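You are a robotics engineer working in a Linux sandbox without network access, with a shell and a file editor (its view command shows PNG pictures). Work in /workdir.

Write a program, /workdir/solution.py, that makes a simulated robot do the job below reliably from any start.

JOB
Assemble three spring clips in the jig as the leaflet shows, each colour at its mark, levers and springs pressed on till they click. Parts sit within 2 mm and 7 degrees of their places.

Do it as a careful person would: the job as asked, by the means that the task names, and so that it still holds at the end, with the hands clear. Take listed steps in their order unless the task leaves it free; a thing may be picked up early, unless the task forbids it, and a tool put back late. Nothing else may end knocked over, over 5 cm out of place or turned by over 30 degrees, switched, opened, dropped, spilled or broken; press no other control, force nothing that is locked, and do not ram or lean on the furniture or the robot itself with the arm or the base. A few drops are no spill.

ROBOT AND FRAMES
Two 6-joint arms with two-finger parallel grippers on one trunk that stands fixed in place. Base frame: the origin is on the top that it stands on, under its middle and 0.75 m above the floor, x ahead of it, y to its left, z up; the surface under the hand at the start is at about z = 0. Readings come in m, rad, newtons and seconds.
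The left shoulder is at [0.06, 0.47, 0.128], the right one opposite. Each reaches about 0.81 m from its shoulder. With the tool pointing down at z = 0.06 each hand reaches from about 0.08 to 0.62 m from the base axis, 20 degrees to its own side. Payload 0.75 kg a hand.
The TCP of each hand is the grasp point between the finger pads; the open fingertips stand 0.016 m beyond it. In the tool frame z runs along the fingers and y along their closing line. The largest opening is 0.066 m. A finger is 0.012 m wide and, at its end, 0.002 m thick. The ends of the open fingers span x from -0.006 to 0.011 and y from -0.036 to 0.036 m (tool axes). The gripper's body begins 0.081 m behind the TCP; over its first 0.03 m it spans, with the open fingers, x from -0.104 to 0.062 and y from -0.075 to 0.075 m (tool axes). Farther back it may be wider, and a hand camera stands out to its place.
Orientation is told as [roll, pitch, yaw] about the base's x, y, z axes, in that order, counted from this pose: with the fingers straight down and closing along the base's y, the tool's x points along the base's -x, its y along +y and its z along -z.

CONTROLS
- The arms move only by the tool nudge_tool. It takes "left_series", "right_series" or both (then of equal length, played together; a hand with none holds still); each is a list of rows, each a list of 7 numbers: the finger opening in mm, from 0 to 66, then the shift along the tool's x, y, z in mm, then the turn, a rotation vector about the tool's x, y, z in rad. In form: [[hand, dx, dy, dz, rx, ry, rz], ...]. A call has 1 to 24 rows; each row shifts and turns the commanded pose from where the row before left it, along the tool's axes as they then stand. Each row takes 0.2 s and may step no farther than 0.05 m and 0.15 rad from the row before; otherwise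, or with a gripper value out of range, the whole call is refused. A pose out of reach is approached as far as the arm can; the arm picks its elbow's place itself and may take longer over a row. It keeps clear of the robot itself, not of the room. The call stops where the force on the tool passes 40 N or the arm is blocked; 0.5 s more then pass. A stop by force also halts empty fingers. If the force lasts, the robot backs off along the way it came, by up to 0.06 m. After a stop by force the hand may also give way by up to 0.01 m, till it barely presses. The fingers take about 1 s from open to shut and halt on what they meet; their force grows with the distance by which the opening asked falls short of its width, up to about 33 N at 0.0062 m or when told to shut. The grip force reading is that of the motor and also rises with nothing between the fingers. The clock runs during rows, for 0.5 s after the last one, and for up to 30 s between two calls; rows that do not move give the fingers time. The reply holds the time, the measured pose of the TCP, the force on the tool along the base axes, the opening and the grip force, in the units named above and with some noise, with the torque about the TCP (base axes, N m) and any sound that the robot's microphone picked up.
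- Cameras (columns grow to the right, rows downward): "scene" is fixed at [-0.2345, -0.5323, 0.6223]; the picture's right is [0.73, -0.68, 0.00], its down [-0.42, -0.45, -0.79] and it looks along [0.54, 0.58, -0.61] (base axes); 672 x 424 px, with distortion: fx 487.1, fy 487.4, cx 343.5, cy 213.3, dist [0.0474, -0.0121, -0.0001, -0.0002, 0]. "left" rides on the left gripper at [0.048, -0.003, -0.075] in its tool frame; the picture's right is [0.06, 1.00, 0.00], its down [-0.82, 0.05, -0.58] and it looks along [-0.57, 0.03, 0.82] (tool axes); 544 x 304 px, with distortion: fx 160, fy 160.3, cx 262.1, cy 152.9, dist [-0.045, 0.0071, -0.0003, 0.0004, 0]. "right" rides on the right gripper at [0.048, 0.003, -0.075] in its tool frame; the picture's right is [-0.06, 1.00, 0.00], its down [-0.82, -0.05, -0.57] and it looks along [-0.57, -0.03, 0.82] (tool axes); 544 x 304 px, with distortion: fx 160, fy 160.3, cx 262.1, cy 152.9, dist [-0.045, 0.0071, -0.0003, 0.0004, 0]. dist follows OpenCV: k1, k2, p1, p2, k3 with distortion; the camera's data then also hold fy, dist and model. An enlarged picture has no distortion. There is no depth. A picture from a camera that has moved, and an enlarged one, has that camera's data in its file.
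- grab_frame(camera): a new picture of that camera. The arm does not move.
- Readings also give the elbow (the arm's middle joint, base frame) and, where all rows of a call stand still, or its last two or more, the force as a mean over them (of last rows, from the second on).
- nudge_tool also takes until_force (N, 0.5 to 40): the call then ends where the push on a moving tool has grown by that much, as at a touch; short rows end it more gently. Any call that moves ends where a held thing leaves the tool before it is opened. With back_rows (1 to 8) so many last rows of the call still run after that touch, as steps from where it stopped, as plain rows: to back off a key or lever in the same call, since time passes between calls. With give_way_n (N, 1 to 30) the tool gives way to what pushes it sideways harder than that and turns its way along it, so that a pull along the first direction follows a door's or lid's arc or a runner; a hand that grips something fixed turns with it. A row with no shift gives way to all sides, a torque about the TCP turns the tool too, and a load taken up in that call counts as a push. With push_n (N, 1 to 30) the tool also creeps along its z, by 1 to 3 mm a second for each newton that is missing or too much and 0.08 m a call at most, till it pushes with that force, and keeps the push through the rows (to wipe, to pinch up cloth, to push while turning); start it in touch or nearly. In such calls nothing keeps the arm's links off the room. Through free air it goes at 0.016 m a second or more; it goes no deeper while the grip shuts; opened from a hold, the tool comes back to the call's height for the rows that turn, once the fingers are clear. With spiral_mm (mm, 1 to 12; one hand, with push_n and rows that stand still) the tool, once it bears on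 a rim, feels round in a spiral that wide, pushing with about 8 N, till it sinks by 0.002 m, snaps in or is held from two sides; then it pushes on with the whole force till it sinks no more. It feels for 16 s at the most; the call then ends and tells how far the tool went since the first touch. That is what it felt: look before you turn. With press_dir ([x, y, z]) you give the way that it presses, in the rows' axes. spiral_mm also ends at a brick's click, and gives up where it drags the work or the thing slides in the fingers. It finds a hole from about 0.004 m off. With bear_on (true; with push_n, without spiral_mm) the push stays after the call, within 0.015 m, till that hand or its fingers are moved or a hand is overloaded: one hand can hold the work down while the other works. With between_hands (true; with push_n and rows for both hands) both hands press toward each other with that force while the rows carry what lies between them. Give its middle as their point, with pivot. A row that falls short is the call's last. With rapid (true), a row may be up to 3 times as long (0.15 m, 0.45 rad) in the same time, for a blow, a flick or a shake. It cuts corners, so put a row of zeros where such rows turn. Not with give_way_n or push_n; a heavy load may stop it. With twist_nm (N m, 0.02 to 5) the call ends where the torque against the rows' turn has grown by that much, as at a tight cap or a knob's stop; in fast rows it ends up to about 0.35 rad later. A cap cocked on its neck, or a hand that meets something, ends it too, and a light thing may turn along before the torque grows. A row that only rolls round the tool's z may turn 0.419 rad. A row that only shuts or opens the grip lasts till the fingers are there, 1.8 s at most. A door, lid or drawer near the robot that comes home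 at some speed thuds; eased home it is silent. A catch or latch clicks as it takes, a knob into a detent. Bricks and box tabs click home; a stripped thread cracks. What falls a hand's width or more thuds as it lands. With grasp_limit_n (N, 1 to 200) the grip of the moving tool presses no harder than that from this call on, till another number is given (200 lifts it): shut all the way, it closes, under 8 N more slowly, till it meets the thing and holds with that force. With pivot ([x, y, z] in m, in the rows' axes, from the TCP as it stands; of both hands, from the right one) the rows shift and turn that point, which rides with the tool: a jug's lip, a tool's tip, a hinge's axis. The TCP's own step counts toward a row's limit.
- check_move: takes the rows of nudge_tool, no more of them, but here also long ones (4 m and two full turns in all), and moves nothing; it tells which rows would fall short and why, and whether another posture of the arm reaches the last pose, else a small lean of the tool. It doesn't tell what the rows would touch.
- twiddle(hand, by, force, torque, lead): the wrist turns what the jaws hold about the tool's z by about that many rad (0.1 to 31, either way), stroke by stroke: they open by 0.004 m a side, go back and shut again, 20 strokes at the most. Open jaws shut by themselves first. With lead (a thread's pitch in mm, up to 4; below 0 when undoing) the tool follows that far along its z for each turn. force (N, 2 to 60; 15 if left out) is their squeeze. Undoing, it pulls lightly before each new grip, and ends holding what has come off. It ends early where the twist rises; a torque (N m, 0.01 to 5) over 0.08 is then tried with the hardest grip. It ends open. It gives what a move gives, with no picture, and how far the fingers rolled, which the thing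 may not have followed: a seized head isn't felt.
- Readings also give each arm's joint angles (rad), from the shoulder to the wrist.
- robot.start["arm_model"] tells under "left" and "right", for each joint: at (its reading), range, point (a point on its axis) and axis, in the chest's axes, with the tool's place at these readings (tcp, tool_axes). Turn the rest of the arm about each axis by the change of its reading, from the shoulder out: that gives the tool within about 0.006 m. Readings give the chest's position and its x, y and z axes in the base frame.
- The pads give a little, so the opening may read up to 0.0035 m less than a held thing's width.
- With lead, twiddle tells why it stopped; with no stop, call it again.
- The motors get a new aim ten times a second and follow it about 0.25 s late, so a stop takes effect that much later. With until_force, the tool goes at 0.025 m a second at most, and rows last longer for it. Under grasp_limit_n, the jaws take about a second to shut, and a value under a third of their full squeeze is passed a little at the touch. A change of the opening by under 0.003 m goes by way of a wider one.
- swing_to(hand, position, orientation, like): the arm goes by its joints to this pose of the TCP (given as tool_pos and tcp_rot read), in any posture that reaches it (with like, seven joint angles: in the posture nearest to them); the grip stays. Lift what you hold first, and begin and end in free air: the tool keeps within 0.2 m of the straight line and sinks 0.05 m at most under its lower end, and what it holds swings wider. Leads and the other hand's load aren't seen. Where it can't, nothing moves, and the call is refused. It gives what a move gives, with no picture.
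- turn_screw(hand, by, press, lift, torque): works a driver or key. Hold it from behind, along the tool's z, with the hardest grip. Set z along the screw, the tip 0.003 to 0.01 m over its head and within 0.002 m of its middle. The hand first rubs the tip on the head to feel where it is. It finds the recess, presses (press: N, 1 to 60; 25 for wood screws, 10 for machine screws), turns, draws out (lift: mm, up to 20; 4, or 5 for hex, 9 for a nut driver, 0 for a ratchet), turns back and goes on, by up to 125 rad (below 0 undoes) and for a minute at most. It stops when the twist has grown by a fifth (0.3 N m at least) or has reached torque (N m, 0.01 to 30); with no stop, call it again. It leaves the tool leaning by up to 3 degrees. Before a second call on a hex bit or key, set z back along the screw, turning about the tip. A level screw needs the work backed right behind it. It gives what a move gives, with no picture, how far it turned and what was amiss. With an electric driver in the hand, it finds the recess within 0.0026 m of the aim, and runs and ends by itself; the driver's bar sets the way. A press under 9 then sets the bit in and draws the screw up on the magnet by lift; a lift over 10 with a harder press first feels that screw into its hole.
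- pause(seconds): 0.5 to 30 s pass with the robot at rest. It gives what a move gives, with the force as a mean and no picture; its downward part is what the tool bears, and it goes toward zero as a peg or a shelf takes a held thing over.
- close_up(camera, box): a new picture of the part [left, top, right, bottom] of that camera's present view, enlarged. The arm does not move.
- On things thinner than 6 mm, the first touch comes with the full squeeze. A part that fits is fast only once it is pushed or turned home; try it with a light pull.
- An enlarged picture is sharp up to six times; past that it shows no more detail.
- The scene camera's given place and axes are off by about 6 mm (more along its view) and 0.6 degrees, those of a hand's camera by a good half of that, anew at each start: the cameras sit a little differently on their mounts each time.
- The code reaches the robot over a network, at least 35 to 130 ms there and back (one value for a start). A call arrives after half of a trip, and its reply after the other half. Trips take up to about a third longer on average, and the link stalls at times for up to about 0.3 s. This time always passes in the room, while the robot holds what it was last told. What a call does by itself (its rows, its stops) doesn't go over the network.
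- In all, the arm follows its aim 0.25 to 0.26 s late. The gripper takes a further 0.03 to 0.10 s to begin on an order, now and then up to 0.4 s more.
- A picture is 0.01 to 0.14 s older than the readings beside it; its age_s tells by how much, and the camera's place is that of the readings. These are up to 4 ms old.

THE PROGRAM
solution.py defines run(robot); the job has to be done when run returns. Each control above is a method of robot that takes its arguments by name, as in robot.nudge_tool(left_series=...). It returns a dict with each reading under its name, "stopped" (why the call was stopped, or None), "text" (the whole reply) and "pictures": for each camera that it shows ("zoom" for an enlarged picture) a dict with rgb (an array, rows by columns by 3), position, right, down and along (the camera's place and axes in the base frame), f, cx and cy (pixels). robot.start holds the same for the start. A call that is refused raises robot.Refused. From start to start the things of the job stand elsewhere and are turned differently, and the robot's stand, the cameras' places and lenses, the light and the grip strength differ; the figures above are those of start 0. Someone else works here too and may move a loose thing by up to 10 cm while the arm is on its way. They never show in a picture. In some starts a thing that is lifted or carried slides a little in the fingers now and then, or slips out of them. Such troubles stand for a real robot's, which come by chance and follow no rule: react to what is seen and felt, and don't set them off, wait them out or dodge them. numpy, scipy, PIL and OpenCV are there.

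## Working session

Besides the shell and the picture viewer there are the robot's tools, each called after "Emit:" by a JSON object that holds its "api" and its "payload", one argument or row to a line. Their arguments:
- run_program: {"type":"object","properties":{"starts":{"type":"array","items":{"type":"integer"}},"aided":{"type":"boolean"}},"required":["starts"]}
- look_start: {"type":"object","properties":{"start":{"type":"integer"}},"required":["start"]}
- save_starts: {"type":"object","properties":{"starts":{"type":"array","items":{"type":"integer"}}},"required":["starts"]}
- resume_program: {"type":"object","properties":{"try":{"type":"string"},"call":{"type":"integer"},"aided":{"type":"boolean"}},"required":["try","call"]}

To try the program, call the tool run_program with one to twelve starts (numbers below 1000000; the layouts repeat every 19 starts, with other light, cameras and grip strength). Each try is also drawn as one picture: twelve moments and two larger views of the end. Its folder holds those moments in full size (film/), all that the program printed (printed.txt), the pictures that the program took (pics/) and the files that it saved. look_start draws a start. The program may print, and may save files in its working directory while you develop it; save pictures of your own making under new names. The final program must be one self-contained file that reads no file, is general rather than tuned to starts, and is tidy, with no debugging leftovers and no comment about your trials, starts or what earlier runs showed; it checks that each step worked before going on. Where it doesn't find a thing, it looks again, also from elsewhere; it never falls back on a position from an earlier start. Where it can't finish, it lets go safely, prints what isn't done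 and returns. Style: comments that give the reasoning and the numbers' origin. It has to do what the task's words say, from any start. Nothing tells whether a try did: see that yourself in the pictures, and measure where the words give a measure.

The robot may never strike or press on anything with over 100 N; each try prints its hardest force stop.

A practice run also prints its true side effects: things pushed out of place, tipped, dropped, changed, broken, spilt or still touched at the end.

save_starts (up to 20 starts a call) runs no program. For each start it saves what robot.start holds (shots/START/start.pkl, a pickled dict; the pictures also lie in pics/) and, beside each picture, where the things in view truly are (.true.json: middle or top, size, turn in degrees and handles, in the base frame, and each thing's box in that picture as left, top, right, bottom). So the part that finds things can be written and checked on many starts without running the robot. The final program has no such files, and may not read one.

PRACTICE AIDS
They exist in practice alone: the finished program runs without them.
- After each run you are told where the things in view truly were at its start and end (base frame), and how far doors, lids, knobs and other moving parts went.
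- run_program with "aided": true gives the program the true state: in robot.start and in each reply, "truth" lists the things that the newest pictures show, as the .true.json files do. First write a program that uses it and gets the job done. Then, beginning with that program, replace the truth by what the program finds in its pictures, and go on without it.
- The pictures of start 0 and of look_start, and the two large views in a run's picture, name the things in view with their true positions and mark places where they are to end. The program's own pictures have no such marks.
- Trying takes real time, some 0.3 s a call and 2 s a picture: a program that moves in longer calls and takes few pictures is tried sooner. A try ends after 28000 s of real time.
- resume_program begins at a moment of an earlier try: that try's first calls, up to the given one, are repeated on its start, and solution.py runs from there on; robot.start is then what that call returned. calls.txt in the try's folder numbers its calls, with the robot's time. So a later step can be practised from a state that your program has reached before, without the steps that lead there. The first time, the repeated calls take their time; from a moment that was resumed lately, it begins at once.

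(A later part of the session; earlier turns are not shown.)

```bash
cd /workdir && wc -l src/*.py dev.py exp.py build.sh && cat build.sh && cat src/10_geometry.py src/20_shapes.py
```

```text
   80 src/10_geometry.py
  144 src/20_shapes.py
  155 src/30_vision.py
  323 src/40_hand.py
  120 src/50_survey.py
  459 src/60_job.py
   79 dev.py
    7 exp.py
    6 build.sh
 1373 total
#!/bin/bash
# ./build.sh          -> clean solution.py ;  ./build.sh exp.py -> library + dev hooks + experiment
cd /workdir
if [ -z "$1" ]; then cat src/*.py > solution.py; else cat src/*.py dev.py "$@" > solution.py; fi
cat src/*.py dev.py > lib.py
python3 -m py_compile solution.py
"""Assemble three spring clips in their jig: bases, then levers, then springs.

The arms' readings are some millimetres and degrees off, while the parts fit to half a millimetre.
So every grasp and every joint is made by sight: the hand camera sees the fingers, the held part
and its seat in one picture, edge models of them are fitted to it, and the hand moves by the
difference. Lengths are in mm, angles in rad, poses are 4 x 4 matrices.
"""
import contextlib
import itertools
from dataclasses import dataclass

import cv2
import numpy as np
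from numpy.linalg import inv, norm
from scipy.optimize import lsq_linear
from scipy.spatial import cKDTree
from scipy.spatial.transform import Rotation


# ---------------------------------------------------------------------------------------- poses

def frame(rotation=np.eye(3), origin=(0, 0, 0)):
    pose = np.eye(4)
    pose[:3, :3], pose[:3, 3] = rotation, origin
    return pose


def turn(vector):
    return Rotation.from_rotvec(vector).as_matrix()


def turn_vector(rotation):
    return Rotation.from_matrix(rotation).as_rotvec()


def flat(x=0, y=0, z=0, yaw=0):
    """The pose of a thing that lies level."""
    return frame(turn([0, 0, yaw]), (x, y, z))


def yaw_of(pose):
    return np.arctan2(pose[1, 0], pose[0, 0])


def tilt_of(pose):
    return np.arccos(np.clip(pose[2, 2], -1, 1))


def levelled(pose):
    return flat(*pose[:3, 3], yaw_of(pose))


def wrap(angle):
    return (angle + np.pi) % (2 * np.pi) - np.pi


def put(pose, points):
    return np.asarray(points, float) @ pose[:3, :3].T + pose[:3, 3]


def difference(goal, pose):
    """Shift and turn, along the outer axes, that lead from pose to goal."""
    return np.r_[goal[:3, 3] - pose[:3, 3], turn_vector(goal[:3, :3] @ pose[:3, :3].T)]


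def displaced(pose, step):
    """The pose after such a shift and turn."""
    return frame(turn(step[3:]) @ pose[:3, :3], pose[:3, 3] + step[:3])


def raised(pose, height):
    return flat(z=height) @ pose


# The robot's tool frame has z down the fingers. The hand frame used here is that frame turned
# over, with its origin between the fingertips (16 mm beyond the TCP): fingers straight down is
# then flat(x, y, z, yaw), like a part that lies level. The camera is on its -x side.
TOOL_TO_HAND = frame(np.diag([-1.0, 1.0, -1.0]), (0, 0, 16))


# --------------------------------------------------------------------------------------- shapes

class Shape:
    """Flat faces, which hide what is behind them, and the edges to look for in a picture."""

    def __init__(self, faces=(), edges=()):
        self.faces = list(faces)
        self.edges = np.reshape(edges, (-1, 2, 3))

    def __add__(self, other):
        return Shape(self.faces + other.faces, np.r_[self.edges, other.edges])

    def at(self, pose):
        return Shape([put(pose, face) for face in self.faces], put(pose, self.edges))

    def solid(self):
        return Shape(self.faces)

    def hides(self, points, eye):
        """For each point, whether a face lies between it and the eye."""
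        rays = eye - points
        rays /= norm(rays, axis=1, keepdims=True)
        hidden = np.zeros(len(points), bool)
        for face in self.faces:
            after = np.roll(face, -1, axis=0)
            normal = np.cross(face, after).sum(axis=0)
            way = (face[0] - points) @ normal / (rays @ normal + 1e-12)
            behind = np.flatnonzero(~hidden & (way > 0.1))
            u, v = np.argsort(abs(normal))[:2]
            hit = points[behind, None] + rays[behind, None] * way[behind, None, None]
            share = (hit[..., v] - face[:, v]) / (after[:, v] - face[:, v] + 1e-12)
            crossed = (share >= 0) & (share < 1)
            crossed &= hit[..., u] < face[:, u] + share * (after[:, u] - face[:, u])
            hidden[behind[crossed.sum(axis=1) % 2 == 1]] = True
        return hidden


def loop(points):
    return np.stack([points, np.roll(points, -1, axis=0)], axis=1)


def lifted(outline, height, axis='z'):
    """A plane outline in space: its two coordinates fill the axes other than the one named."""
    return np.insert(np.asarray(outline, float), 'xyz'.index(axis), height, axis=1)


def loft(low, high):
    """The solid between two outlines; the upper one's edges come first, and so count first."""
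    walls = [np.r_[a, b[::-1]] for a, b in zip(loop(low), loop(high))]
    return Shape([low, high] + walls, np.r_[loop(high), loop(low), np.stack([low, high], axis=1)])


def prism(outline, low, high, axis='z'):
    return loft(lifted(outline, low, axis), lifted(outline, high, axis))


def drawn(outline, height):
    """Edges only: the rim of a hole, or a painted patch."""
    return Shape(edges=loop(lifted(outline, height)))


def box(x0, x1, y0, y1):
    return [(x0, y0), (x1, y0), (x1, y1), (x0, y1)]


def mirrored(half):
    return half + [(x, -y) for x, y in reversed(half) if y]


def with_twin(shape):
    """A shape and its mirror image in y."""
    return shape + shape.at(np.diag([1.0, -1.0, 1.0, 1.0]))


# All sizes below were measured in enlarged hand camera pictures, scaled by the clip's stated
# length of 50 mm. A part's origin is under its middle, and x points away from the colour marks.

def base_shape():
    plate, post = 2.62, 11.32
    outline = mirrored([(-25, 8.07), (-22.58, 11.33), (-1.6, 11.35), (6.73, 8.95), (10.44, 10.84),
                        (14.61, 11.3), (18.67, 10.14), (22.03, 7.65), (24.25, 4.06), (25, 0)])
    hole = [(16.11 + 3.46 * np.cos(a), 3.46 * np.sin(a)) for a in np.arange(12) * np.pi / 6]
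    side = [(-7.81, plate), (-7.81, 10.44), (-7.11, post), (-5.58, post), (-4.88, 10.44),
            (-4.88, plate)]
    return (prism(outline, 0, plate) + drawn(hole, plate)
            + with_twin(drawn(box(-17.55, -8.0, 4.88, 7.16), plate) + prism(side, 9.28, 11.35, 'y')))


def lever_shape():
    top = 3.56
    outline = mirrored([(-18, 8.72), (-15.74, 11.87), (-4.18, 12.52), (-3.95, 8.82), (-0.08, 8.85),
                        (0.24, 13.78), (8.53, 14.78), (18, 6.44)])
    return (prism(outline, 0, top) + drawn(box(13.06, 14.09, -3.51, 3.51), top)
            + with_twin(drawn(box(-13.06, -3.77, 4.8, 7.22), top)))


def spring_shape():
    """A U of strip steel that stands on its legs, with a window in its back."""
    width = 3.87
    outer = [(6.31, 0), (6.08, 2.47), (6.31, 8.02), (5.63, 9.11), (3.63, 10.18), (2.04, 10.74), (0, 11.06)]
    inner = [(5.63, 0), (5.34, 2.47), (5.6, 7.8), (5.12, 8.6), (3.33, 9.52), (1.86, 10.01), (0, 10.33)]
    half = prism(outer + inner[::-1], width, -width, 'x')
    rims = [edge for edge in half.edges if edge[:, 1].any() and
            (edge[0, 0] == edge[1, 0] or not edge[:, 2].any())]
    window = np.array([(-1.69, 0, 11.1), (-1.69, 2.0, 10.78), (1.69, 2.0, 10.78), (1.69, 0, 11.1)])
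    return with_twin(Shape(half.faces, np.r_[rims, loop(window)[:3]]))


NEST_PITCH = 62.0
NEST_HEIGHT = 9.7   # of a nest's floor above the jig's plate
MARK_X = -41.3      # of a colour mark's middle from its nest's middle


def nest_shape():
    """A block with a waist for the fingers, six chamfered tabs, and the mark before it."""
    block = mirrored([(-29.25, 15.4), (-15.4, 15.4), (-15.4, 8.45), (6.65, 8.45), (6.65, 15.4),
                      (29.25, 15.4)])

    def tab(inner, outer):
        return [(inner, 0), (inner, 2.7), ((inner + outer) / 2, 4.65), (outer, 4.65), (outer, 0)]

    sides = prism(tab(11.75, 15.4), -23.25, -16.4, 'x') + prism(tab(11.75, 15.4), 8.7, 18.55, 'x')
    ends = prism(tab(25.3, 29.25), -7.75, 7.75, 'y') + prism(tab(-25.3, -29.25), -7.75, 7.75, 'y')
    mark = drawn(box(MARK_X - 6.05, MARK_X + 6.05, -13.05, 13.05), -NEST_HEIGHT)
    return prism(block, -NEST_HEIGHT, 0) + with_twin(sides) + ends + mark


def finger_shape(gap, margin=0.0):
    """Both fingers in the hand frame; with a margin, as something to stay clear of in pictures."""
    def section(height):
        return lifted(box(-5 - 0.2 * height - margin, 5 + 0.356 * height + margin,
                          gap / 2 - 0.12 + 0.1 * height - margin,
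                          gap / 2 + 1.51 + 0.453 * height + margin), height - margin)

    tip, up = section(0), section(25)
    edges = [(tip[0], tip[1]), (tip[0], tip[3]), (tip[0], up[0]), (tip[1], up[1]), (tip[3], up[3])]
    return with_twin(Shape(loft(tip, section(80)).faces, edges))


BASE, LEVER, SPRING, NEST = base_shape(), lever_shape(), spring_shape(), nest_shape()
NESTS = [flat(y=k * NEST_PITCH) for k in (1, 0, -1)]
JIG = sum((NEST.at(nest) for nest in NESTS), drawn(box(-51.55, 38.95, -107, 107), -NEST_HEIGHT))
```

```bash
cd /workdir && cat src/30_vision.py
```

```text
# --------------------------------------------------------------------------------------- vision

def best_of(fits):
    return max(fits, key=lambda fit: fit[1])


class View:
    """An enlarged, hence undistorted, hand camera picture. Poses in it are in the hand frame."""

    def __init__(self, picture, mount):
        self.rgb = picture['rgb'].astype(np.float32)
        self.smooth = cv2.GaussianBlur(self.rgb, (0, 0), 0.7)
        self.size = np.array(self.rgb.shape[1::-1])
        self.eye = mount[:3, 3]
        self.focal = picture['f']
        lens = np.array([[self.focal, 0, picture['cx']], [0, self.focal, picture['cy']], [0, 0, 1]])
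        self.matrix = lens @ inv(mount)[:3]

    def project(self, points):
        image = points @ self.matrix[:, :3].T + self.matrix[:, 3]
        return image[..., :2] / np.maximum(image[..., 2:], 1e-3)

    def plan(self, plane, reach, grain):
        """The picture laid onto the plane z = 0 of a pose (column x, row y), and where it holds."""
        count = 2 * round(reach / grain) + 1
        corner = -(count // 2) * grain
        mapping = (self.matrix @ plane)[:, [0, 1, 3]] @ [[grain, 0, corner], [0, grain, corner],
                                                         [0, 0, 1]]
        shrink = grain * self.focal / norm(plane[:3, 3] - self.eye)
        source = cv2.GaussianBlur(self.rgb, (0, 0), max(0.4 * shrink, 0.3))
        flags = cv2.WARP_INVERSE_MAP | cv2.INTER_LINEAR
        image = cv2.warpPerspective(source, mapping, (count, count), flags=flags,
                                    borderMode=cv2.BORDER_REPLICATE)
        seen = cv2.warpPerspective(np.ones_like(source[..., 0]), mapping, (count, count), flags=flags)
        return image, seen > 0.99

    def edge_points(self, shape, pose, cover, spacing):
        """Points on the shape's visible edges, `spacing` pixels apart, and the edges' directions."""
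        ends = self.project(put(pose, shape.edges))
        lengths = norm(ends[:, 1] - ends[:, 0], axis=1)
        counts = np.clip(np.round((lengths - 3) / spacing + 0.3), 0, 400).astype(int)
        edge = np.repeat(np.arange(len(counts)), counts)
        share = np.concatenate([(np.arange(n) + 0.5) / max(n, 1) for n in counts])
        share = 0.5 + (share - 0.5) * (1 - 3 / lengths[edge])   # corners blur: keep off them
        along = shape.edges[edge, 1] - shape.edges[edge, 0]
        points = shape.edges[edge, 0] + along * share[:, None]
        pixels = self.project(put(pose, points))
        keep = np.flatnonzero(((pixels > 4) & (pixels < self.size - 5)).all(axis=1))
        keep = keep[~(shape.at(pose) + cover).hides(put(pose, points[keep]), self.eye)]
        # Two edges that run side by side within the blur show as one: the first listed stays.
        heading = (ends[edge, 1] - ends[edge, 0]) / lengths[edge, None]
        first, second = keep[cKDTree(pixels[keep]).query_pairs(3.2, output_type='ndarray')].T
        offset = pixels[second] - pixels[first]
        beside = abs((offset * heading[first]).sum(axis=1)) < 0.7 * spacing
        beside &= (edge[first] != edge[second]) & (abs((heading[first] * heading[second]).sum(1)) > 0.95)
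        keep = np.setdiff1d(keep, second[beside])
        return points[keep], along[keep] / norm(along[keep], axis=1, keepdims=True)

    def find_edges(self, pixels, heading, radius):
        """The offset, square to each heading, of the best edge within `radius`, and its contrast."""
        across = np.c_[-heading[:, 1], heading[:, 0]]
        steps = np.arange(-radius - 0.75, radius + 0.8, 0.25)
        line = pixels[:, None] + across[:, None] * steps[:, None]
        profile = np.mean([cv2.remap(self.smooth, np.float32(line + heading[:, None] * slide), None,
                                     cv2.INTER_LINEAR, borderMode=cv2.BORDER_REPLICATE)
                           for slide in (-1.5, 0, 1.5)], axis=0)
        slope = norm(profile[:, 4:] - profile[:, :-4], axis=2)
        before, here, after, steps = slope[:, :-2], slope[:, 1:-1], slope[:, 2:], steps[3:-3]
        merit = np.where((here >= before) & (here > after), here * np.exp(-(steps / radius) ** 2), 0)
        best = np.arange(len(pixels)), merit.argmax(axis=1)
        bend = np.minimum((before - 2 * here + after)[best], -1e-6)
        offset = steps[best[1]] + np.clip(0.125 * (before - after)[best] / bend, -0.25, 0.25)
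        return across, offset, np.where(merit[best] > 0, here[best], 0)

    def fit(self, shape, guess, spread, cover=Shape(), radii=(7, 5, 3, 2, 2)):
        """The pose that lays the shape's edges on the picture's, and the share of them that match.

        spread: how far the guess may be off (three shifts, three turns, in the shape's axes).
        """
        pose, quality = guess, 0.0
        for count, radius in enumerate(radii):
            if count in (0, 2):
                points, along = self.edge_points(shape, pose, cover, 3.0)
            if len(points) < 12:
                return guess, 0.0
            pixels = self.project(put(pose, points))
            heading = self.project(put(pose, points + 0.1 * along)) - pixels
            heading /= norm(heading, axis=1, keepdims=True) + 1e-9
            across, offset, contrast = self.find_edges(pixels, heading, radius)
            # How far each of six small motions of the shape moves each point across its edge.
            motions = [frame(turn(step[3:]), step[:3]) for step in np.eye(6) * 1e-4]
            effect = np.stack([((self.project(put(pose @ motion, points)) - pixels) * across).sum(1)
                               for motion in motions], axis=1) / 1e-4
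            # Faint edges count less, and so do those that disagree with the rest (Cauchy weights).
            trust = np.clip((contrast - 2) / 10, 0, 1)
            stiffness = np.diag(1 / np.square(spread))
            strayed = difference(inv(guess) @ pose, np.eye(4))
            step = np.zeros(6)
            for width in radius * np.array([1.0, 0.5, 0.3, 0.2, 0.2]):
                weight = trust / (1 + ((offset - effect @ step) / width) ** 2)
                step = np.linalg.solve(effect.T * weight @ effect + stiffness,
                                       effect.T @ (weight * offset) - stiffness @ strayed)
            pose = pose @ frame(turn(step[3:]), step[:3])
            quality = np.mean((abs(offset - effect @ step) < 0.8) & (contrast > 4))
        return pose, quality

    def hunt(self, shape, guesses, reach, cover=Shape(), grain=0.5):
        """Slide each guess up to `reach` in its own plane to where its edges match best.

        Returns the moved guesses, best first. They must all lie near the first one.
        """
        top = shape.edges[..., 2].mean()
        plane = guesses[0] @ flat(z=top)
        slack = round(reach / grain)
        image, _ = self.plan(plane, reach + 1.5 * abs(shape.edges).max() + 5, grain)
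        slope = np.stack([cv2.Sobel(image, -1, *order, scale=0.25) for order in ((1, 0), (0, 1))], -1)
        slopes = [norm(slope @ np.float32([-np.sin(a), np.cos(a)]), axis=2)
                  for a in np.arange(8) * np.pi / 8]
        # One map of edges for each of eight headings. It saturates, so that a faint outline that
        # is all there beats a few glaring edges, and is blurred to forgive a wrong height.
        maps = []
        for k in range(8):
            edge = np.maximum(slopes[k] - slopes[(k + 4) % 8] - 2, 0)
            maps.append(cv2.GaussianBlur(edge / (edge + 15), (0, 0), 1.2))
        to_plan = inv((self.matrix @ plane)[:, [0, 1, 3]])
        middle = len(image) // 2

        def on_plan(points):
            spots = np.c_[self.project(points), np.ones(len(points))] @ to_plan.T
            return spots[:, :2] / spots[:, 2:] / grain + middle

        found = []
        for guess in guesses:
            points, along = self.edge_points(shape, guess, cover, 6.0)
            spots = on_plan(put(guess, points))
            heading = on_plan(put(guess, points + 0.1 * along)) - spots
            bins = np.round(np.arctan2(heading[:, 1], heading[:, 0]) * 8 / np.pi).astype(int) % 8
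            score = np.zeros((2 * slack + 1,) * 2, np.float32)
            for (u, v), k in zip(np.clip(np.round(spots), slack, 2 * middle - slack).astype(int), bins):
                score += maps[k][v - slack:v + slack + 1, u - slack:u + slack + 1]
            _, best, _, (u, v) = cv2.minMaxLoc(score)
            shift = plane[:3, :2] @ [u - slack, v - slack] * grain
            found.append((best / (len(points) + 10), flat(*shift) @ guess))
        return [pose for _, pose in sorted(found, key=lambda entry: -entry[0])]

    def find(self, shape, guesses, reach, spread, cover):
        """The best fit among the first guess and the likeliest places that a hunt turns up."""
        starts = guesses[:1] + self.hunt(shape, guesses, reach, cover)[:4]
        return best_of(self.fit(shape, start, spread, cover) for start in starts)

    def colour_at(self, points):
        columns, rows = np.clip(self.project(points), 0, self.size - 1).astype(int).T
        return np.median(self.smooth[rows, columns], axis=0)
```

```bash
cd /workdir && cat src/40_hand.py
```

```text
# ---------------------------------------------------------------------------------------- hands

# Friction, for each joint from shoulder to wrist, as measured with small steps. A joint slides
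# when its aim leads it by enough, by LEAST_SLIDE or more, and stops its drag short of the aim. With
# a smaller lead it only creeps, by that lead in CREEP_TIME (s): slowly, but without jumps.
LEAST_SLIDE = np.array([1.8, 3.0, 3.5, 4.5, 4.5, 5.0]) * 1e-3
CREEP_TIME = np.array([18.0, 70.0, 12.0, 16.0, 16.0, 16.0])
SHOULDER = np.eye(6)[1]
STIFFNESS = 2.0   # N for each mm that the aim lies below what the hand presses on, as measured
JOINTS = [0, 1, 3, 4, 5, 6]   # of the seven joint readings the third is a blank
REACH = 594.0   # the arm's two links add up to 606 mm; nearly straight it steers badly
TWIST_LIMIT = np.radians(172)   # the last joint's range is 175 degrees either way


class Trouble(Exception):
    """A step did not work; it may be tried again."""


def camera_pose(picture):
    axes = np.c_[picture['right'], picture['down'], picture['along']]
    return frame(turn(turn_vector(axes)), 1000 * np.array(picture['position']))


class Hand:
    """One arm with its gripper and camera."""

    def __init__(self, robot, side):
        self.robot, self.side = robot, side
        model = robot.start['arm_model'][side]
        chest = 1000 * np.array(robot.start['chest position'])
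        self.rest = np.array(model['at'])[JOINTS]
        self.pivots = 1000 * np.array(model['point'])[JOINTS] + chest
        self.axes = np.array(model['axis'])[JOINTS]
        self.home = frame(turn(turn_vector(np.transpose(model['tool_axes']))),
                          1000 * np.array(robot.start[side + '_tool_pos'])) @ TOOL_TO_HAND
        self.take(robot.start)
        self.aim = self.read
        self.astray = True   # whether the robot's own aim may differ from that one
        self.stated_mount = inv(self.home) @ camera_pose(robot.start['pictures'][side])
        self.mount = self.stated_mount
        self.opening = 66.0
        self.clicked = False
        self.held = None   # the pose of what it holds, in the hand frame
        self.jig = None    # where the jig is by this arm's readings; those of the other err otherwise
        self.seen_from = None
        self.grey = None   # the table as this camera shows it
        self.habit = np.zeros(6)   # how far this arm's sag differs from the usual one
        self.slack = np.zeros(6)   # each joint's true angle less its reading
        self.slack_doubt = np.eye(6) * np.radians(2.5) ** 2

    def take(self, reply):
        """Take over the readings of a reply."""
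        def reading(name):
            return np.array(reply[f'{self.side}_{name}'])

        self.gap = 1000 * float(reading('finger_gap'))
        self.force = reading('wrist_force')
        # Angles come in steps of 0.1 degree, which is coarse beside the joints' friction, but the
        # position is good to 0.1 mm. Least squares over all of them halves the angles' error.
        step = np.radians(0.1)
        joints = np.round(reading('joint angles')[JOINTS] / step) * step
        pose, self.jacobian = self.forward(joints)
        position = 1000 * reading('tool_pos')
        rotation = Rotation.from_euler('xyz', reading('tcp_rot')).as_matrix()
        doubt = np.array([0.12, 0.12, 0.12, 6e-4, 6e-4, 6e-4])
        effect = self.jacobian / doubt[:, None]
        miss = difference(frame(rotation, position - 16 * pose[:3, 2]), pose) / doubt
        self.joints = joints + np.linalg.solve(effect.T @ effect + np.eye(6) / 5e-4 ** 2, effect.T @ miss)
        self.read = frame(self.forward(self.joints)[0][:3, :3], position) @ flat(z=-16)

    def forward(self, joints):
        """The hand's pose at these angles, and its shift and turn for a turn of each joint."""
        link, axes, pivots = np.eye(4), [], []
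        for axis, pivot, angle in zip(self.axes, self.pivots, joints - self.rest):
            axes.append(link[:3, :3] @ axis)
            pivots.append(put(link, pivot))
            link = link @ frame(turn(axis * angle), pivot - turn(axis * angle) @ pivot)
        pose = link @ self.home
        return pose, np.c_[np.cross(axes, pose[:3, 3] - pivots), axes].T

    def restart(self):
        """Rise a little by the joints. After that the robot's aim is known exactly."""
        aim = raised(self.read, 5)
        with contextlib.suppress(self.robot.Refused):
            self.take(self.robot.swing_to(
                hand=self.side, position=(put(aim, (0, 0, 16)) / 1000).tolist(),
                orientation=Rotation.from_matrix(aim[:3, :3]).as_euler('xyz').tolist(),
                like=np.insert(self.joints, 2, 0).tolist()))
            self.aim, self.astray = aim, False

    @property
    def holding(self):
        return self.held is not None and self.gap > 5   # no part is that thin where it is held

    @property
    def lean(self):
        """The turn from the hand's orientation as read to its true one."""
        return self.jacobian[3:] @ self.slack

    @property
    def pose(self):
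        return displaced(self.read, np.r_[0, 0, 0, self.lean])

    def as_read(self, pose):
        return displaced(pose, np.r_[0, 0, 0, -self.lean])

    def learn_slack(self, effect, error, doubt):
        """One step of a Kalman filter: the slack's effect on the lean was found wrong by error."""
        self.slack_doubt += np.eye(6) * np.radians(0.3) ** 2   # it changes with the posture
        gain = self.slack_doubt @ effect.T @ inv(effect @ self.slack_doubt @ effect.T
                                                 + np.eye(len(error)) * doubt ** 2)
        self.slack = self.slack + gain @ error
        self.slack_doubt -= gain @ effect @ self.slack_doubt

    def learn_tilt(self, level_thing):
        """Learn from a thing in view that is known to lie level."""
        up = (self.pose @ level_thing)[:3, 2]
        self.learn_slack(self.jacobian[3:5], np.cross(up, [0, 0, 1])[:2], np.radians(0.4))

    def learn_jig(self, jig):
        """Renew the jig's pose. As it is fixed, a seeming shift of it across the way that the
        hand has come shows that the hand's heading is wrong."""
        self.learn_tilt(jig)
        if self.seen_from is not None:
            way = self.read[:3, 3] - self.seen_from
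            length = norm(way[:2])
            if length > 40:
                error = np.cross(way, (self.pose @ jig - self.jig)[:3, 3])[2] / length ** 2
                # Positions are good to about 1 mm, and to 2 % of the way and of the height.
                doubt = (1 + 0.02 * (norm(way) + abs(way[2]) + abs(jig[2, 3]))) / length
                self.learn_slack(self.jacobian[5:], np.array([error]), doubt)
        self.jig, self.seen_from = self.pose @ jig, self.read[:3, 3]

    def rows(self, aims, longest=1.0):
        """The rows that lead the aim through these poses (as read), and where they leave it."""
        rows, aim = [], self.aim @ inv(TOOL_TO_HAND)
        for goal in aims:
            goal = goal @ inv(TOOL_TO_HAND)
            way = difference(goal, aim) / longest
            for left in range(int(max(norm(way[:3]) / 45, norm(way[3:]) / 0.14)) + 1, 0, -1):
                step = difference(inv(aim) @ goal, np.eye(4)) / left
                # Rounded as the robot rounds them, so that its aim and this one stay the same.
                shift, swivel = step[:3].round(1), step[3:].round(4)
                rows.append([float(self.opening), *shift.tolist(), *swivel.tolist()])
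                aim = aim @ frame(turn(swivel), shift)
        return rows, aim @ TOOL_TO_HAND

    def send(self, aims):
        rows, self.aim = self.rows(aims)
        for first in range(0, len(rows), 24):
            reply = self.robot.nudge_tool(**{self.side + '_series': rows[first:first + 24]})
            self.take(reply)
            self.clicked |= 'snap' in reply.get('heard', '') or 'click' in reply.get('heard', '')
            if reply['stopped'] or 'out of reach' in reply['text']:
                self.aim, self.astray = self.read, True   # either leaves the aim near the hand
                raise Trouble(f'the {self.side} hand was held up')

    def sag(self, jacobian):
        """The lead that just bears the arm's weight; it grows with the lever, as measured."""
        return self.habit + jacobian[2] * [0, 5e-5, 1.7e-5, 0, 0, 0]

    @staticmethod
    def drag(jacobian):
        """The lag that friction adds, as measured; the shoulder's grows with its load."""
        return np.array([1.5, 4.5 + 0.035 * abs(jacobian[2, 1]), 5.5, 2.0, 2.0, 2.5]) * 1e-3

    def led(self, lead):
        """The aim that leads the joints by so much."""
        return displaced(self.read, self.jacobian @ (lead + self.sag(self.jacobian)))

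    def learn_sag(self, direction):
        """After a move through free air: a joint that slid lags its aim by its sag and its drag."""
        lag = np.linalg.solve(self.jacobian, difference(self.aim, self.read))
        surprise = lag - direction * self.drag(self.jacobian) - self.sag(self.jacobian)
        self.habit += abs(direction) * [0, 0.3, 0.15, 0, 0, 0] * np.clip(surprise, -0.006, 0.006)

    def bearing(self, point):
        return np.arctan2(*(point - self.pivots[0])[1::-1])

    def stretch(self, pose):
        """From the shoulder to the wrist, which is 216 mm behind the fingertips."""
        return norm(put(pose, (0, 0, 216)) - self.pivots[1])

    def leaning(self, pose):
        """The pose, leant towards the shoulder about the fingertips as far as the reach asks."""
        axis = turn([0, 0, self.bearing(pose[:3, 3])]) @ [0, -0.02, 0]
        for _ in range(45):
            if self.stretch(self.as_read(pose)) > REACH:
                pose = displaced(pose, np.r_[0, 0, 0, axis])
        return pose

    def twist(self, pose):
        """The last joint's angle, but for its sign, with the fingers down at this pose."""
        return wrap(yaw_of(pose) - self.bearing(pose[:3, 3]))

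    def feasible(self, pose):
        """The nearest pose that the arm's reach and the last joint's range allow."""
        twist = self.twist(self.as_read(pose))
        return self.leaning(pose @ flat(yaw=np.clip(twist, -TWIST_LIMIT, TWIST_LIMIT) - twist))

    def line(self, start, goal):
        """Poses along a straight line, with the wrist turning the way that its range allows."""
        twists = [self.twist(start), self.twist(goal)]
        leans = [turn_vector(pose[:3, :3] @ levelled(pose)[:3, :3].T) for pose in (start, goal)]
        count = int(max(norm(goal[:3, 3] - start[:3, 3]) / 25, abs(twists[1] - twists[0]) / 0.1,
                        norm(leans[1] - leans[0]) / 0.05)) + 1
        poses = []
        for share in np.linspace(0, 1, count + 1)[1:]:
            mix = np.array([1 - share, share])
            point = mix @ [start[:3, 3], goal[:3, 3]]
            poses.append(displaced(flat(*point, self.bearing(point) + mix @ twists),
                                   np.r_[0, 0, 0, mix @ leans]))
        return poses

    def path(self, goals):
        poses = [self.pose]
        for goal in goals:
            poses += self.line(poses[-1], goal)
        return poses[1:]

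    def clear(self, *goals):
        """Whether the hand keeps clear of the robot's own body by way of these poses."""
        poses = self.path(goals)
        rows, _ = self.rows(map(self.as_read, poses[::-1][::len(poses) // 20 + 1][::-1]), longest=10)
        return 'body' not in self.robot.check_move(**{self.side + '_series': rows})['text']

    def move(self, *goals):
        """Go through free air by way of these poses, with each joint led by its sag and drag."""
        joints, aims = self.joints, []
        for pose in self.path(goals):
            before = joints
            for _ in range(3):   # Newton's method, from the angles of the row before
                at, jacobian = self.forward(joints)
                aim = displaced(pose, np.r_[0, 0, 0, -jacobian[3:] @ self.slack])
                joints = joints + np.clip(np.linalg.solve(jacobian, difference(aim, at)), -0.2, 0.2)
            direction = np.clip((joints - before) / LEAST_SLIDE, -1, 1)
            aims.append(displaced(aim, jacobian @ (self.sag(jacobian) + direction * self.drag(jacobian))))
        self.send(aims + aims[-1:])
        if not self.astray:
            self.learn_sag(np.trunc(direction))

    def settle(self, pose, limits):
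        """Bring the fingertips to a nearby pose, within these limits along its x, y and the arc.

        Each new aim reaches the joints with a fresh error of about 1 mm, so this tries till the
        readings say that it is there, and returns whether it got there.
        """
        goal = self.as_read(pose)
        limits = np.r_[limits, [0.012 + min(limits) / 100] * 3]
        scale = np.kron(np.eye(2), inv(np.c_[pose[:3, :2], self.arc()])) / limits[:, None]
        for _ in range(25):
            miss, before, drag = difference(goal, self.read), self.read, self.drag(self.jacobian)
            if abs(scale @ miss).max() < 1:
                return True
            need = np.linalg.solve(self.jacobian, miss)
            # How many calls of creeping (2.3 s each) would each joint need? The small penalty
            # shares the work out among them. Where four calls will not do, the joints must slide.
            effect = scale @ self.jacobian * drag * 2.3 / CREEP_TIME
            calls = lsq_linear(np.r_[effect, 0.02 * np.eye(6)], np.r_[scale @ miss, np.zeros(6)],
                               bounds=(-4, 4)).x
            if abs(scale @ miss - effect @ calls).max() < 0.6 or (abs(need) < LEAST_SLIDE).all():
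                lead, rows = 0.9 * drag * np.clip(calls / max(abs(calls).max() / 2, 1), -1, 1), 9
            else:
                lead, rows = np.where(abs(need) > LEAST_SLIDE, need + np.sign(need) * drag, 0), 2
            self.send([self.led(lead)] * rows)
            moved = np.linalg.solve(self.jacobian, difference(self.read, before))
            self.learn_sag(np.sign(moved) * (abs(moved) > 1.2 * LEAST_SLIDE))
        return False

    def arc(self):
        """The way that the fingertips go for each mm down when the shoulder alone turns."""
        return self.jacobian[:3, 1] / -self.jacobian[2, 1]

    def sinking(self, depth):
        """The aim that lowers by the shoulder alone: the other joints stay stuck."""
        return self.led(SHOULDER * (self.drag(self.jacobian) + depth / abs(self.jacobian[2, 1])))

    def sink(self, depth):
        self.send([self.sinking(depth)] * 2)

    def press(self, depth, force):
        """Go straight down by depth, and push harder step by step, till a click or this force."""
        start = self.sinking(0)
        with contextlib.suppress(Trouble):   # a stop on force only ends it early
            for extra in np.arange(0, force / STIFFNESS + 1, 2):
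                if not self.clicked:
                    self.send([raised(start, -depth - extra)] * 2)
        self.send([self.led(0)])

    def grip(self, opening):
        rows = 2 + int(abs(opening - self.gap) / 13)   # the fingers make 13 mm in a row's time
        self.opening = opening
        self.send([self.aim] * rows)

    def look(self, point, zoom):
        """An enlarged picture round a point of the hand frame. It renews the reading of the pose."""
        ray = put(inv(self.mount), point)
        size = np.array([544, 304])   # the hand cameras' format and lens, as stated
        middle = np.clip(160 * ray[:2] / ray[2] + [262, 153], size / zoom / 2, size - size / zoom / 2)
        corners = np.round(np.r_[middle - size / zoom / 2, middle + size / zoom / 2])
        reply = self.robot.close_up(camera=self.side, box=corners.astype(int).tolist())
        picture = reply['pictures']['zoom']
        self.read = camera_pose(picture) @ inv(self.stated_mount)
        return View(picture, self.mount)

    def fingers(self):
        """The fingers as they hide things in a picture."""
        return finger_shape(self.gap, 0.4).solid()

    def calibrate(self):
        """Find where the camera truly sits by looking at the fingers; returns whether they showed."""
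        self.grip(40)
        view, shape = self.look((0, 0, 8), 4), finger_shape(self.gap)
        guesses = view.hunt(shape, [flat(z=z) for z in (0, -3, 3, -6, 6, -9, 9, -12, 12)], 16)
        fits = [view.fit(shape, guess, (4, 4, 4, 0.005, 0.005, 0.005), radii=(8, 6, 4, 3, 2, 2))
                for guess in guesses[:3]]
        pose, quality = best_of(fits)
        say('cal', quality, pose)
        if quality > 0.6:
            self.mount = inv(pose) @ self.mount
        return quality > 0.6
```

```bash
cd /workdir && cat src/50_survey.py
```

```text
# --------------------------------------------------------------------------------------- survey

HUES = {'red': 0, 'yellow': 48, 'blue': 218}   # degrees


def colour_masks(image, grey):
    """Where each lever colour shows, once the camera's cast is taken out by the table's grey."""
    hue, strength, value = cv2.split(cv2.cvtColor(np.float32(image * grey.mean() / grey),
                                                  cv2.COLOR_RGB2HSV))
    vivid = (strength > 0.4) & (value > 0.55 * grey.mean())
    return {name: vivid & (abs((hue - at + 180) % 360 - 180) < 22) for name, at in HUES.items()}


def tone(colour, grey):
    """A lever's colour, or else 'pale' like a base or 'dark' like a nest."""
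    names = [name for name, mask in colour_masks(colour[None, None], grey).items() if mask.any()]
    return names[0] if names else 'pale' if colour.mean() > 0.9 * grey.mean() else 'dark'


def disc(width):
    return cv2.getStructuringElement(cv2.MORPH_ELLIPSE, (width, width))


def blobs(mask):
    """Outline, middle, width and length of each patch of a mask."""
    outlines, _ = cv2.findContours(np.uint8(mask), cv2.RETR_EXTERNAL, cv2.CHAIN_APPROX_NONE)
    for outline in outlines:
        middle, sides, _ = cv2.minAreaRect(outline)
        yield outline, np.array(middle), min(sides) + 1, max(sides) + 1


def rough(image):
    """Where a plan of 1 mm grain has edges. Shade and the table's mottle change by under 4 % a mm."""
    level = cv2.GaussianBlur(np.log(image.mean(axis=2) + 10), (0, 0), 0.8)
    return np.hypot(*np.gradient(level)) > 0.04


def clutter(view, hand, shape, pose):
    """The share of edges in a ring of 15 mm round a thing."""
    reach = int(abs(shape.edges).max()) + 17
    image, ring = view.plan(pose, reach, 1.0)
    grid = np.mgrid[-reach:reach + 1, -reach:reach + 1].T
    ring &= abs(norm(grid, axis=2) - reach + 7.5) < 7.5
    ring[ring] = ~finger_shape(hand.gap, 2).hides(put(pose, lifted(grid[ring], 0)), view.eye)
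    return rough(image)[ring].sum() / max(ring.sum(), 1)


def sightings(view, hand):
    """What may be a mark or a part in a picture from high up, as (kind, x, y). Sizes tell them
    apart, with a wide margin; a close look has to confirm each."""
    reach = 330
    centre = put(hand.pose, (40, 0, 0))[:2]
    plane = inv(hand.pose) @ flat(*centre, 10)
    image, seen = view.plan(plane, reach, 1.0)
    grid = np.mgrid[-reach:reach + 1:4, -reach:reach + 1:4].T
    behind = finger_shape(hand.gap, 1.5).hides(put(plane, lifted(grid.reshape(-1, 2), 0)), view.eye)
    seen &= cv2.resize(np.uint8(behind.reshape(grid.shape[:2])), None, fx=4, fy=4)[:len(seen), :len(seen)] == 0
    if hand.grey is None:
        hand.grey = np.median(image[seen], axis=0)
    light = image.mean(axis=2)

    # A smooth area that is larger than a part and much paler than the table is the leaflet, whose
    # drawings must not count. The exposure varies, but a third of each picture is table.
    smooth = np.uint8(seen & ~rough(image))
    table = np.percentile(light[seen], 25)
    paper = np.zeros_like(smooth)
    for outline, _, width, length in blobs(smooth):
        if length > 70:
            area = cv2.drawContours(np.zeros_like(smooth), [outline], 0, 1, cv2.FILLED) & smooth
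            if np.median(light[area > 0]) > 1.5 * table:
                cv2.fillConvexPoly(paper, cv2.convexHull(outline), 1)
    found = []

    def note(kind, middle):
        found.append((kind, *(centre + middle - reach)))

    def in_open(middle):
        return not paper[int(middle[1]), int(middle[0])]

    for colour, mask in colour_masks(image, hand.grey).items():
        for _, middle, width, length in blobs(mask & seen):
            if 8 < width < 17 and 20 < length < 33:
                note(colour + ' mark', middle)
            elif width >= 17 and 28 < length < 52 and in_open(middle):
                note(colour + ' lever', middle)
    white = (image / hand.grey).min(axis=2)
    ground = cv2.morphologyEx(white, cv2.MORPH_OPEN, disc(35))
    for _, middle, width, length in blobs(seen & (white > ground + 0.4) & (white > 1.15)):
        if 16 < width < 38 and 38 < length < 66 and in_open(middle):
            note('base', middle)
    # A spring may shine or look dark: it is a small spot with plain ground all round it.
    odd = abs(light - cv2.medianBlur(np.uint8(light), 31)) > 0.17 * hand.grey.mean()
    for _, middle, width, length in blobs(cv2.morphologyEx(np.uint8(odd & seen), cv2.MORPH_CLOSE, disc(5))):
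        if 5 < width < 22 and 8 < length < 28 and in_open(middle):
            around = np.arange(36) * np.pi / 18
            u, v = np.clip(middle + (length / 2 + 5) * np.c_[np.cos(around), np.sin(around)],
                           0, 2 * reach).astype(int).T
            plain = seen[v, u] & ~odd[v, u] & (abs(light[v, u] / np.median(light[v, u]) - 1) < 0.2)
            if plain.mean() > 0.75:
                note('spring', middle)
    return found


def jig_in(view, hand, seen):
    """The jig's pose in the hand frame and its marks' colours, if their row is among the sightings."""
    marks = [(kind.split()[0], np.array(place)) for kind, *place in seen if kind.endswith('mark')]
    best, found = 0.55, None
    for row in itertools.permutations(marks, 3):
        colours, (left, middle, right) = zip(*row)
        if (len(set(colours)) == 3 and abs(norm(left - right) / (2 * NEST_PITCH) - 1) < 0.12
                and norm(left + right - 2 * middle) < 12):
            yaw = np.arctan2(*(left - right)[::-1]) - np.pi / 2
            guess = inv(hand.pose) @ flat(*middle, 10, yaw) @ flat(-MARK_X, 0, NEST_HEIGHT)
            pose, quality = view.fit(JIG, guess, (20, 20, 20, 0.05, 0.05, 0.1), hand.fingers(),
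                                     radii=(9, 7, 5, 4, 3, 2, 2, 2))
            if quality > best:
                best, found = quality, (pose, colours)
    return found
```

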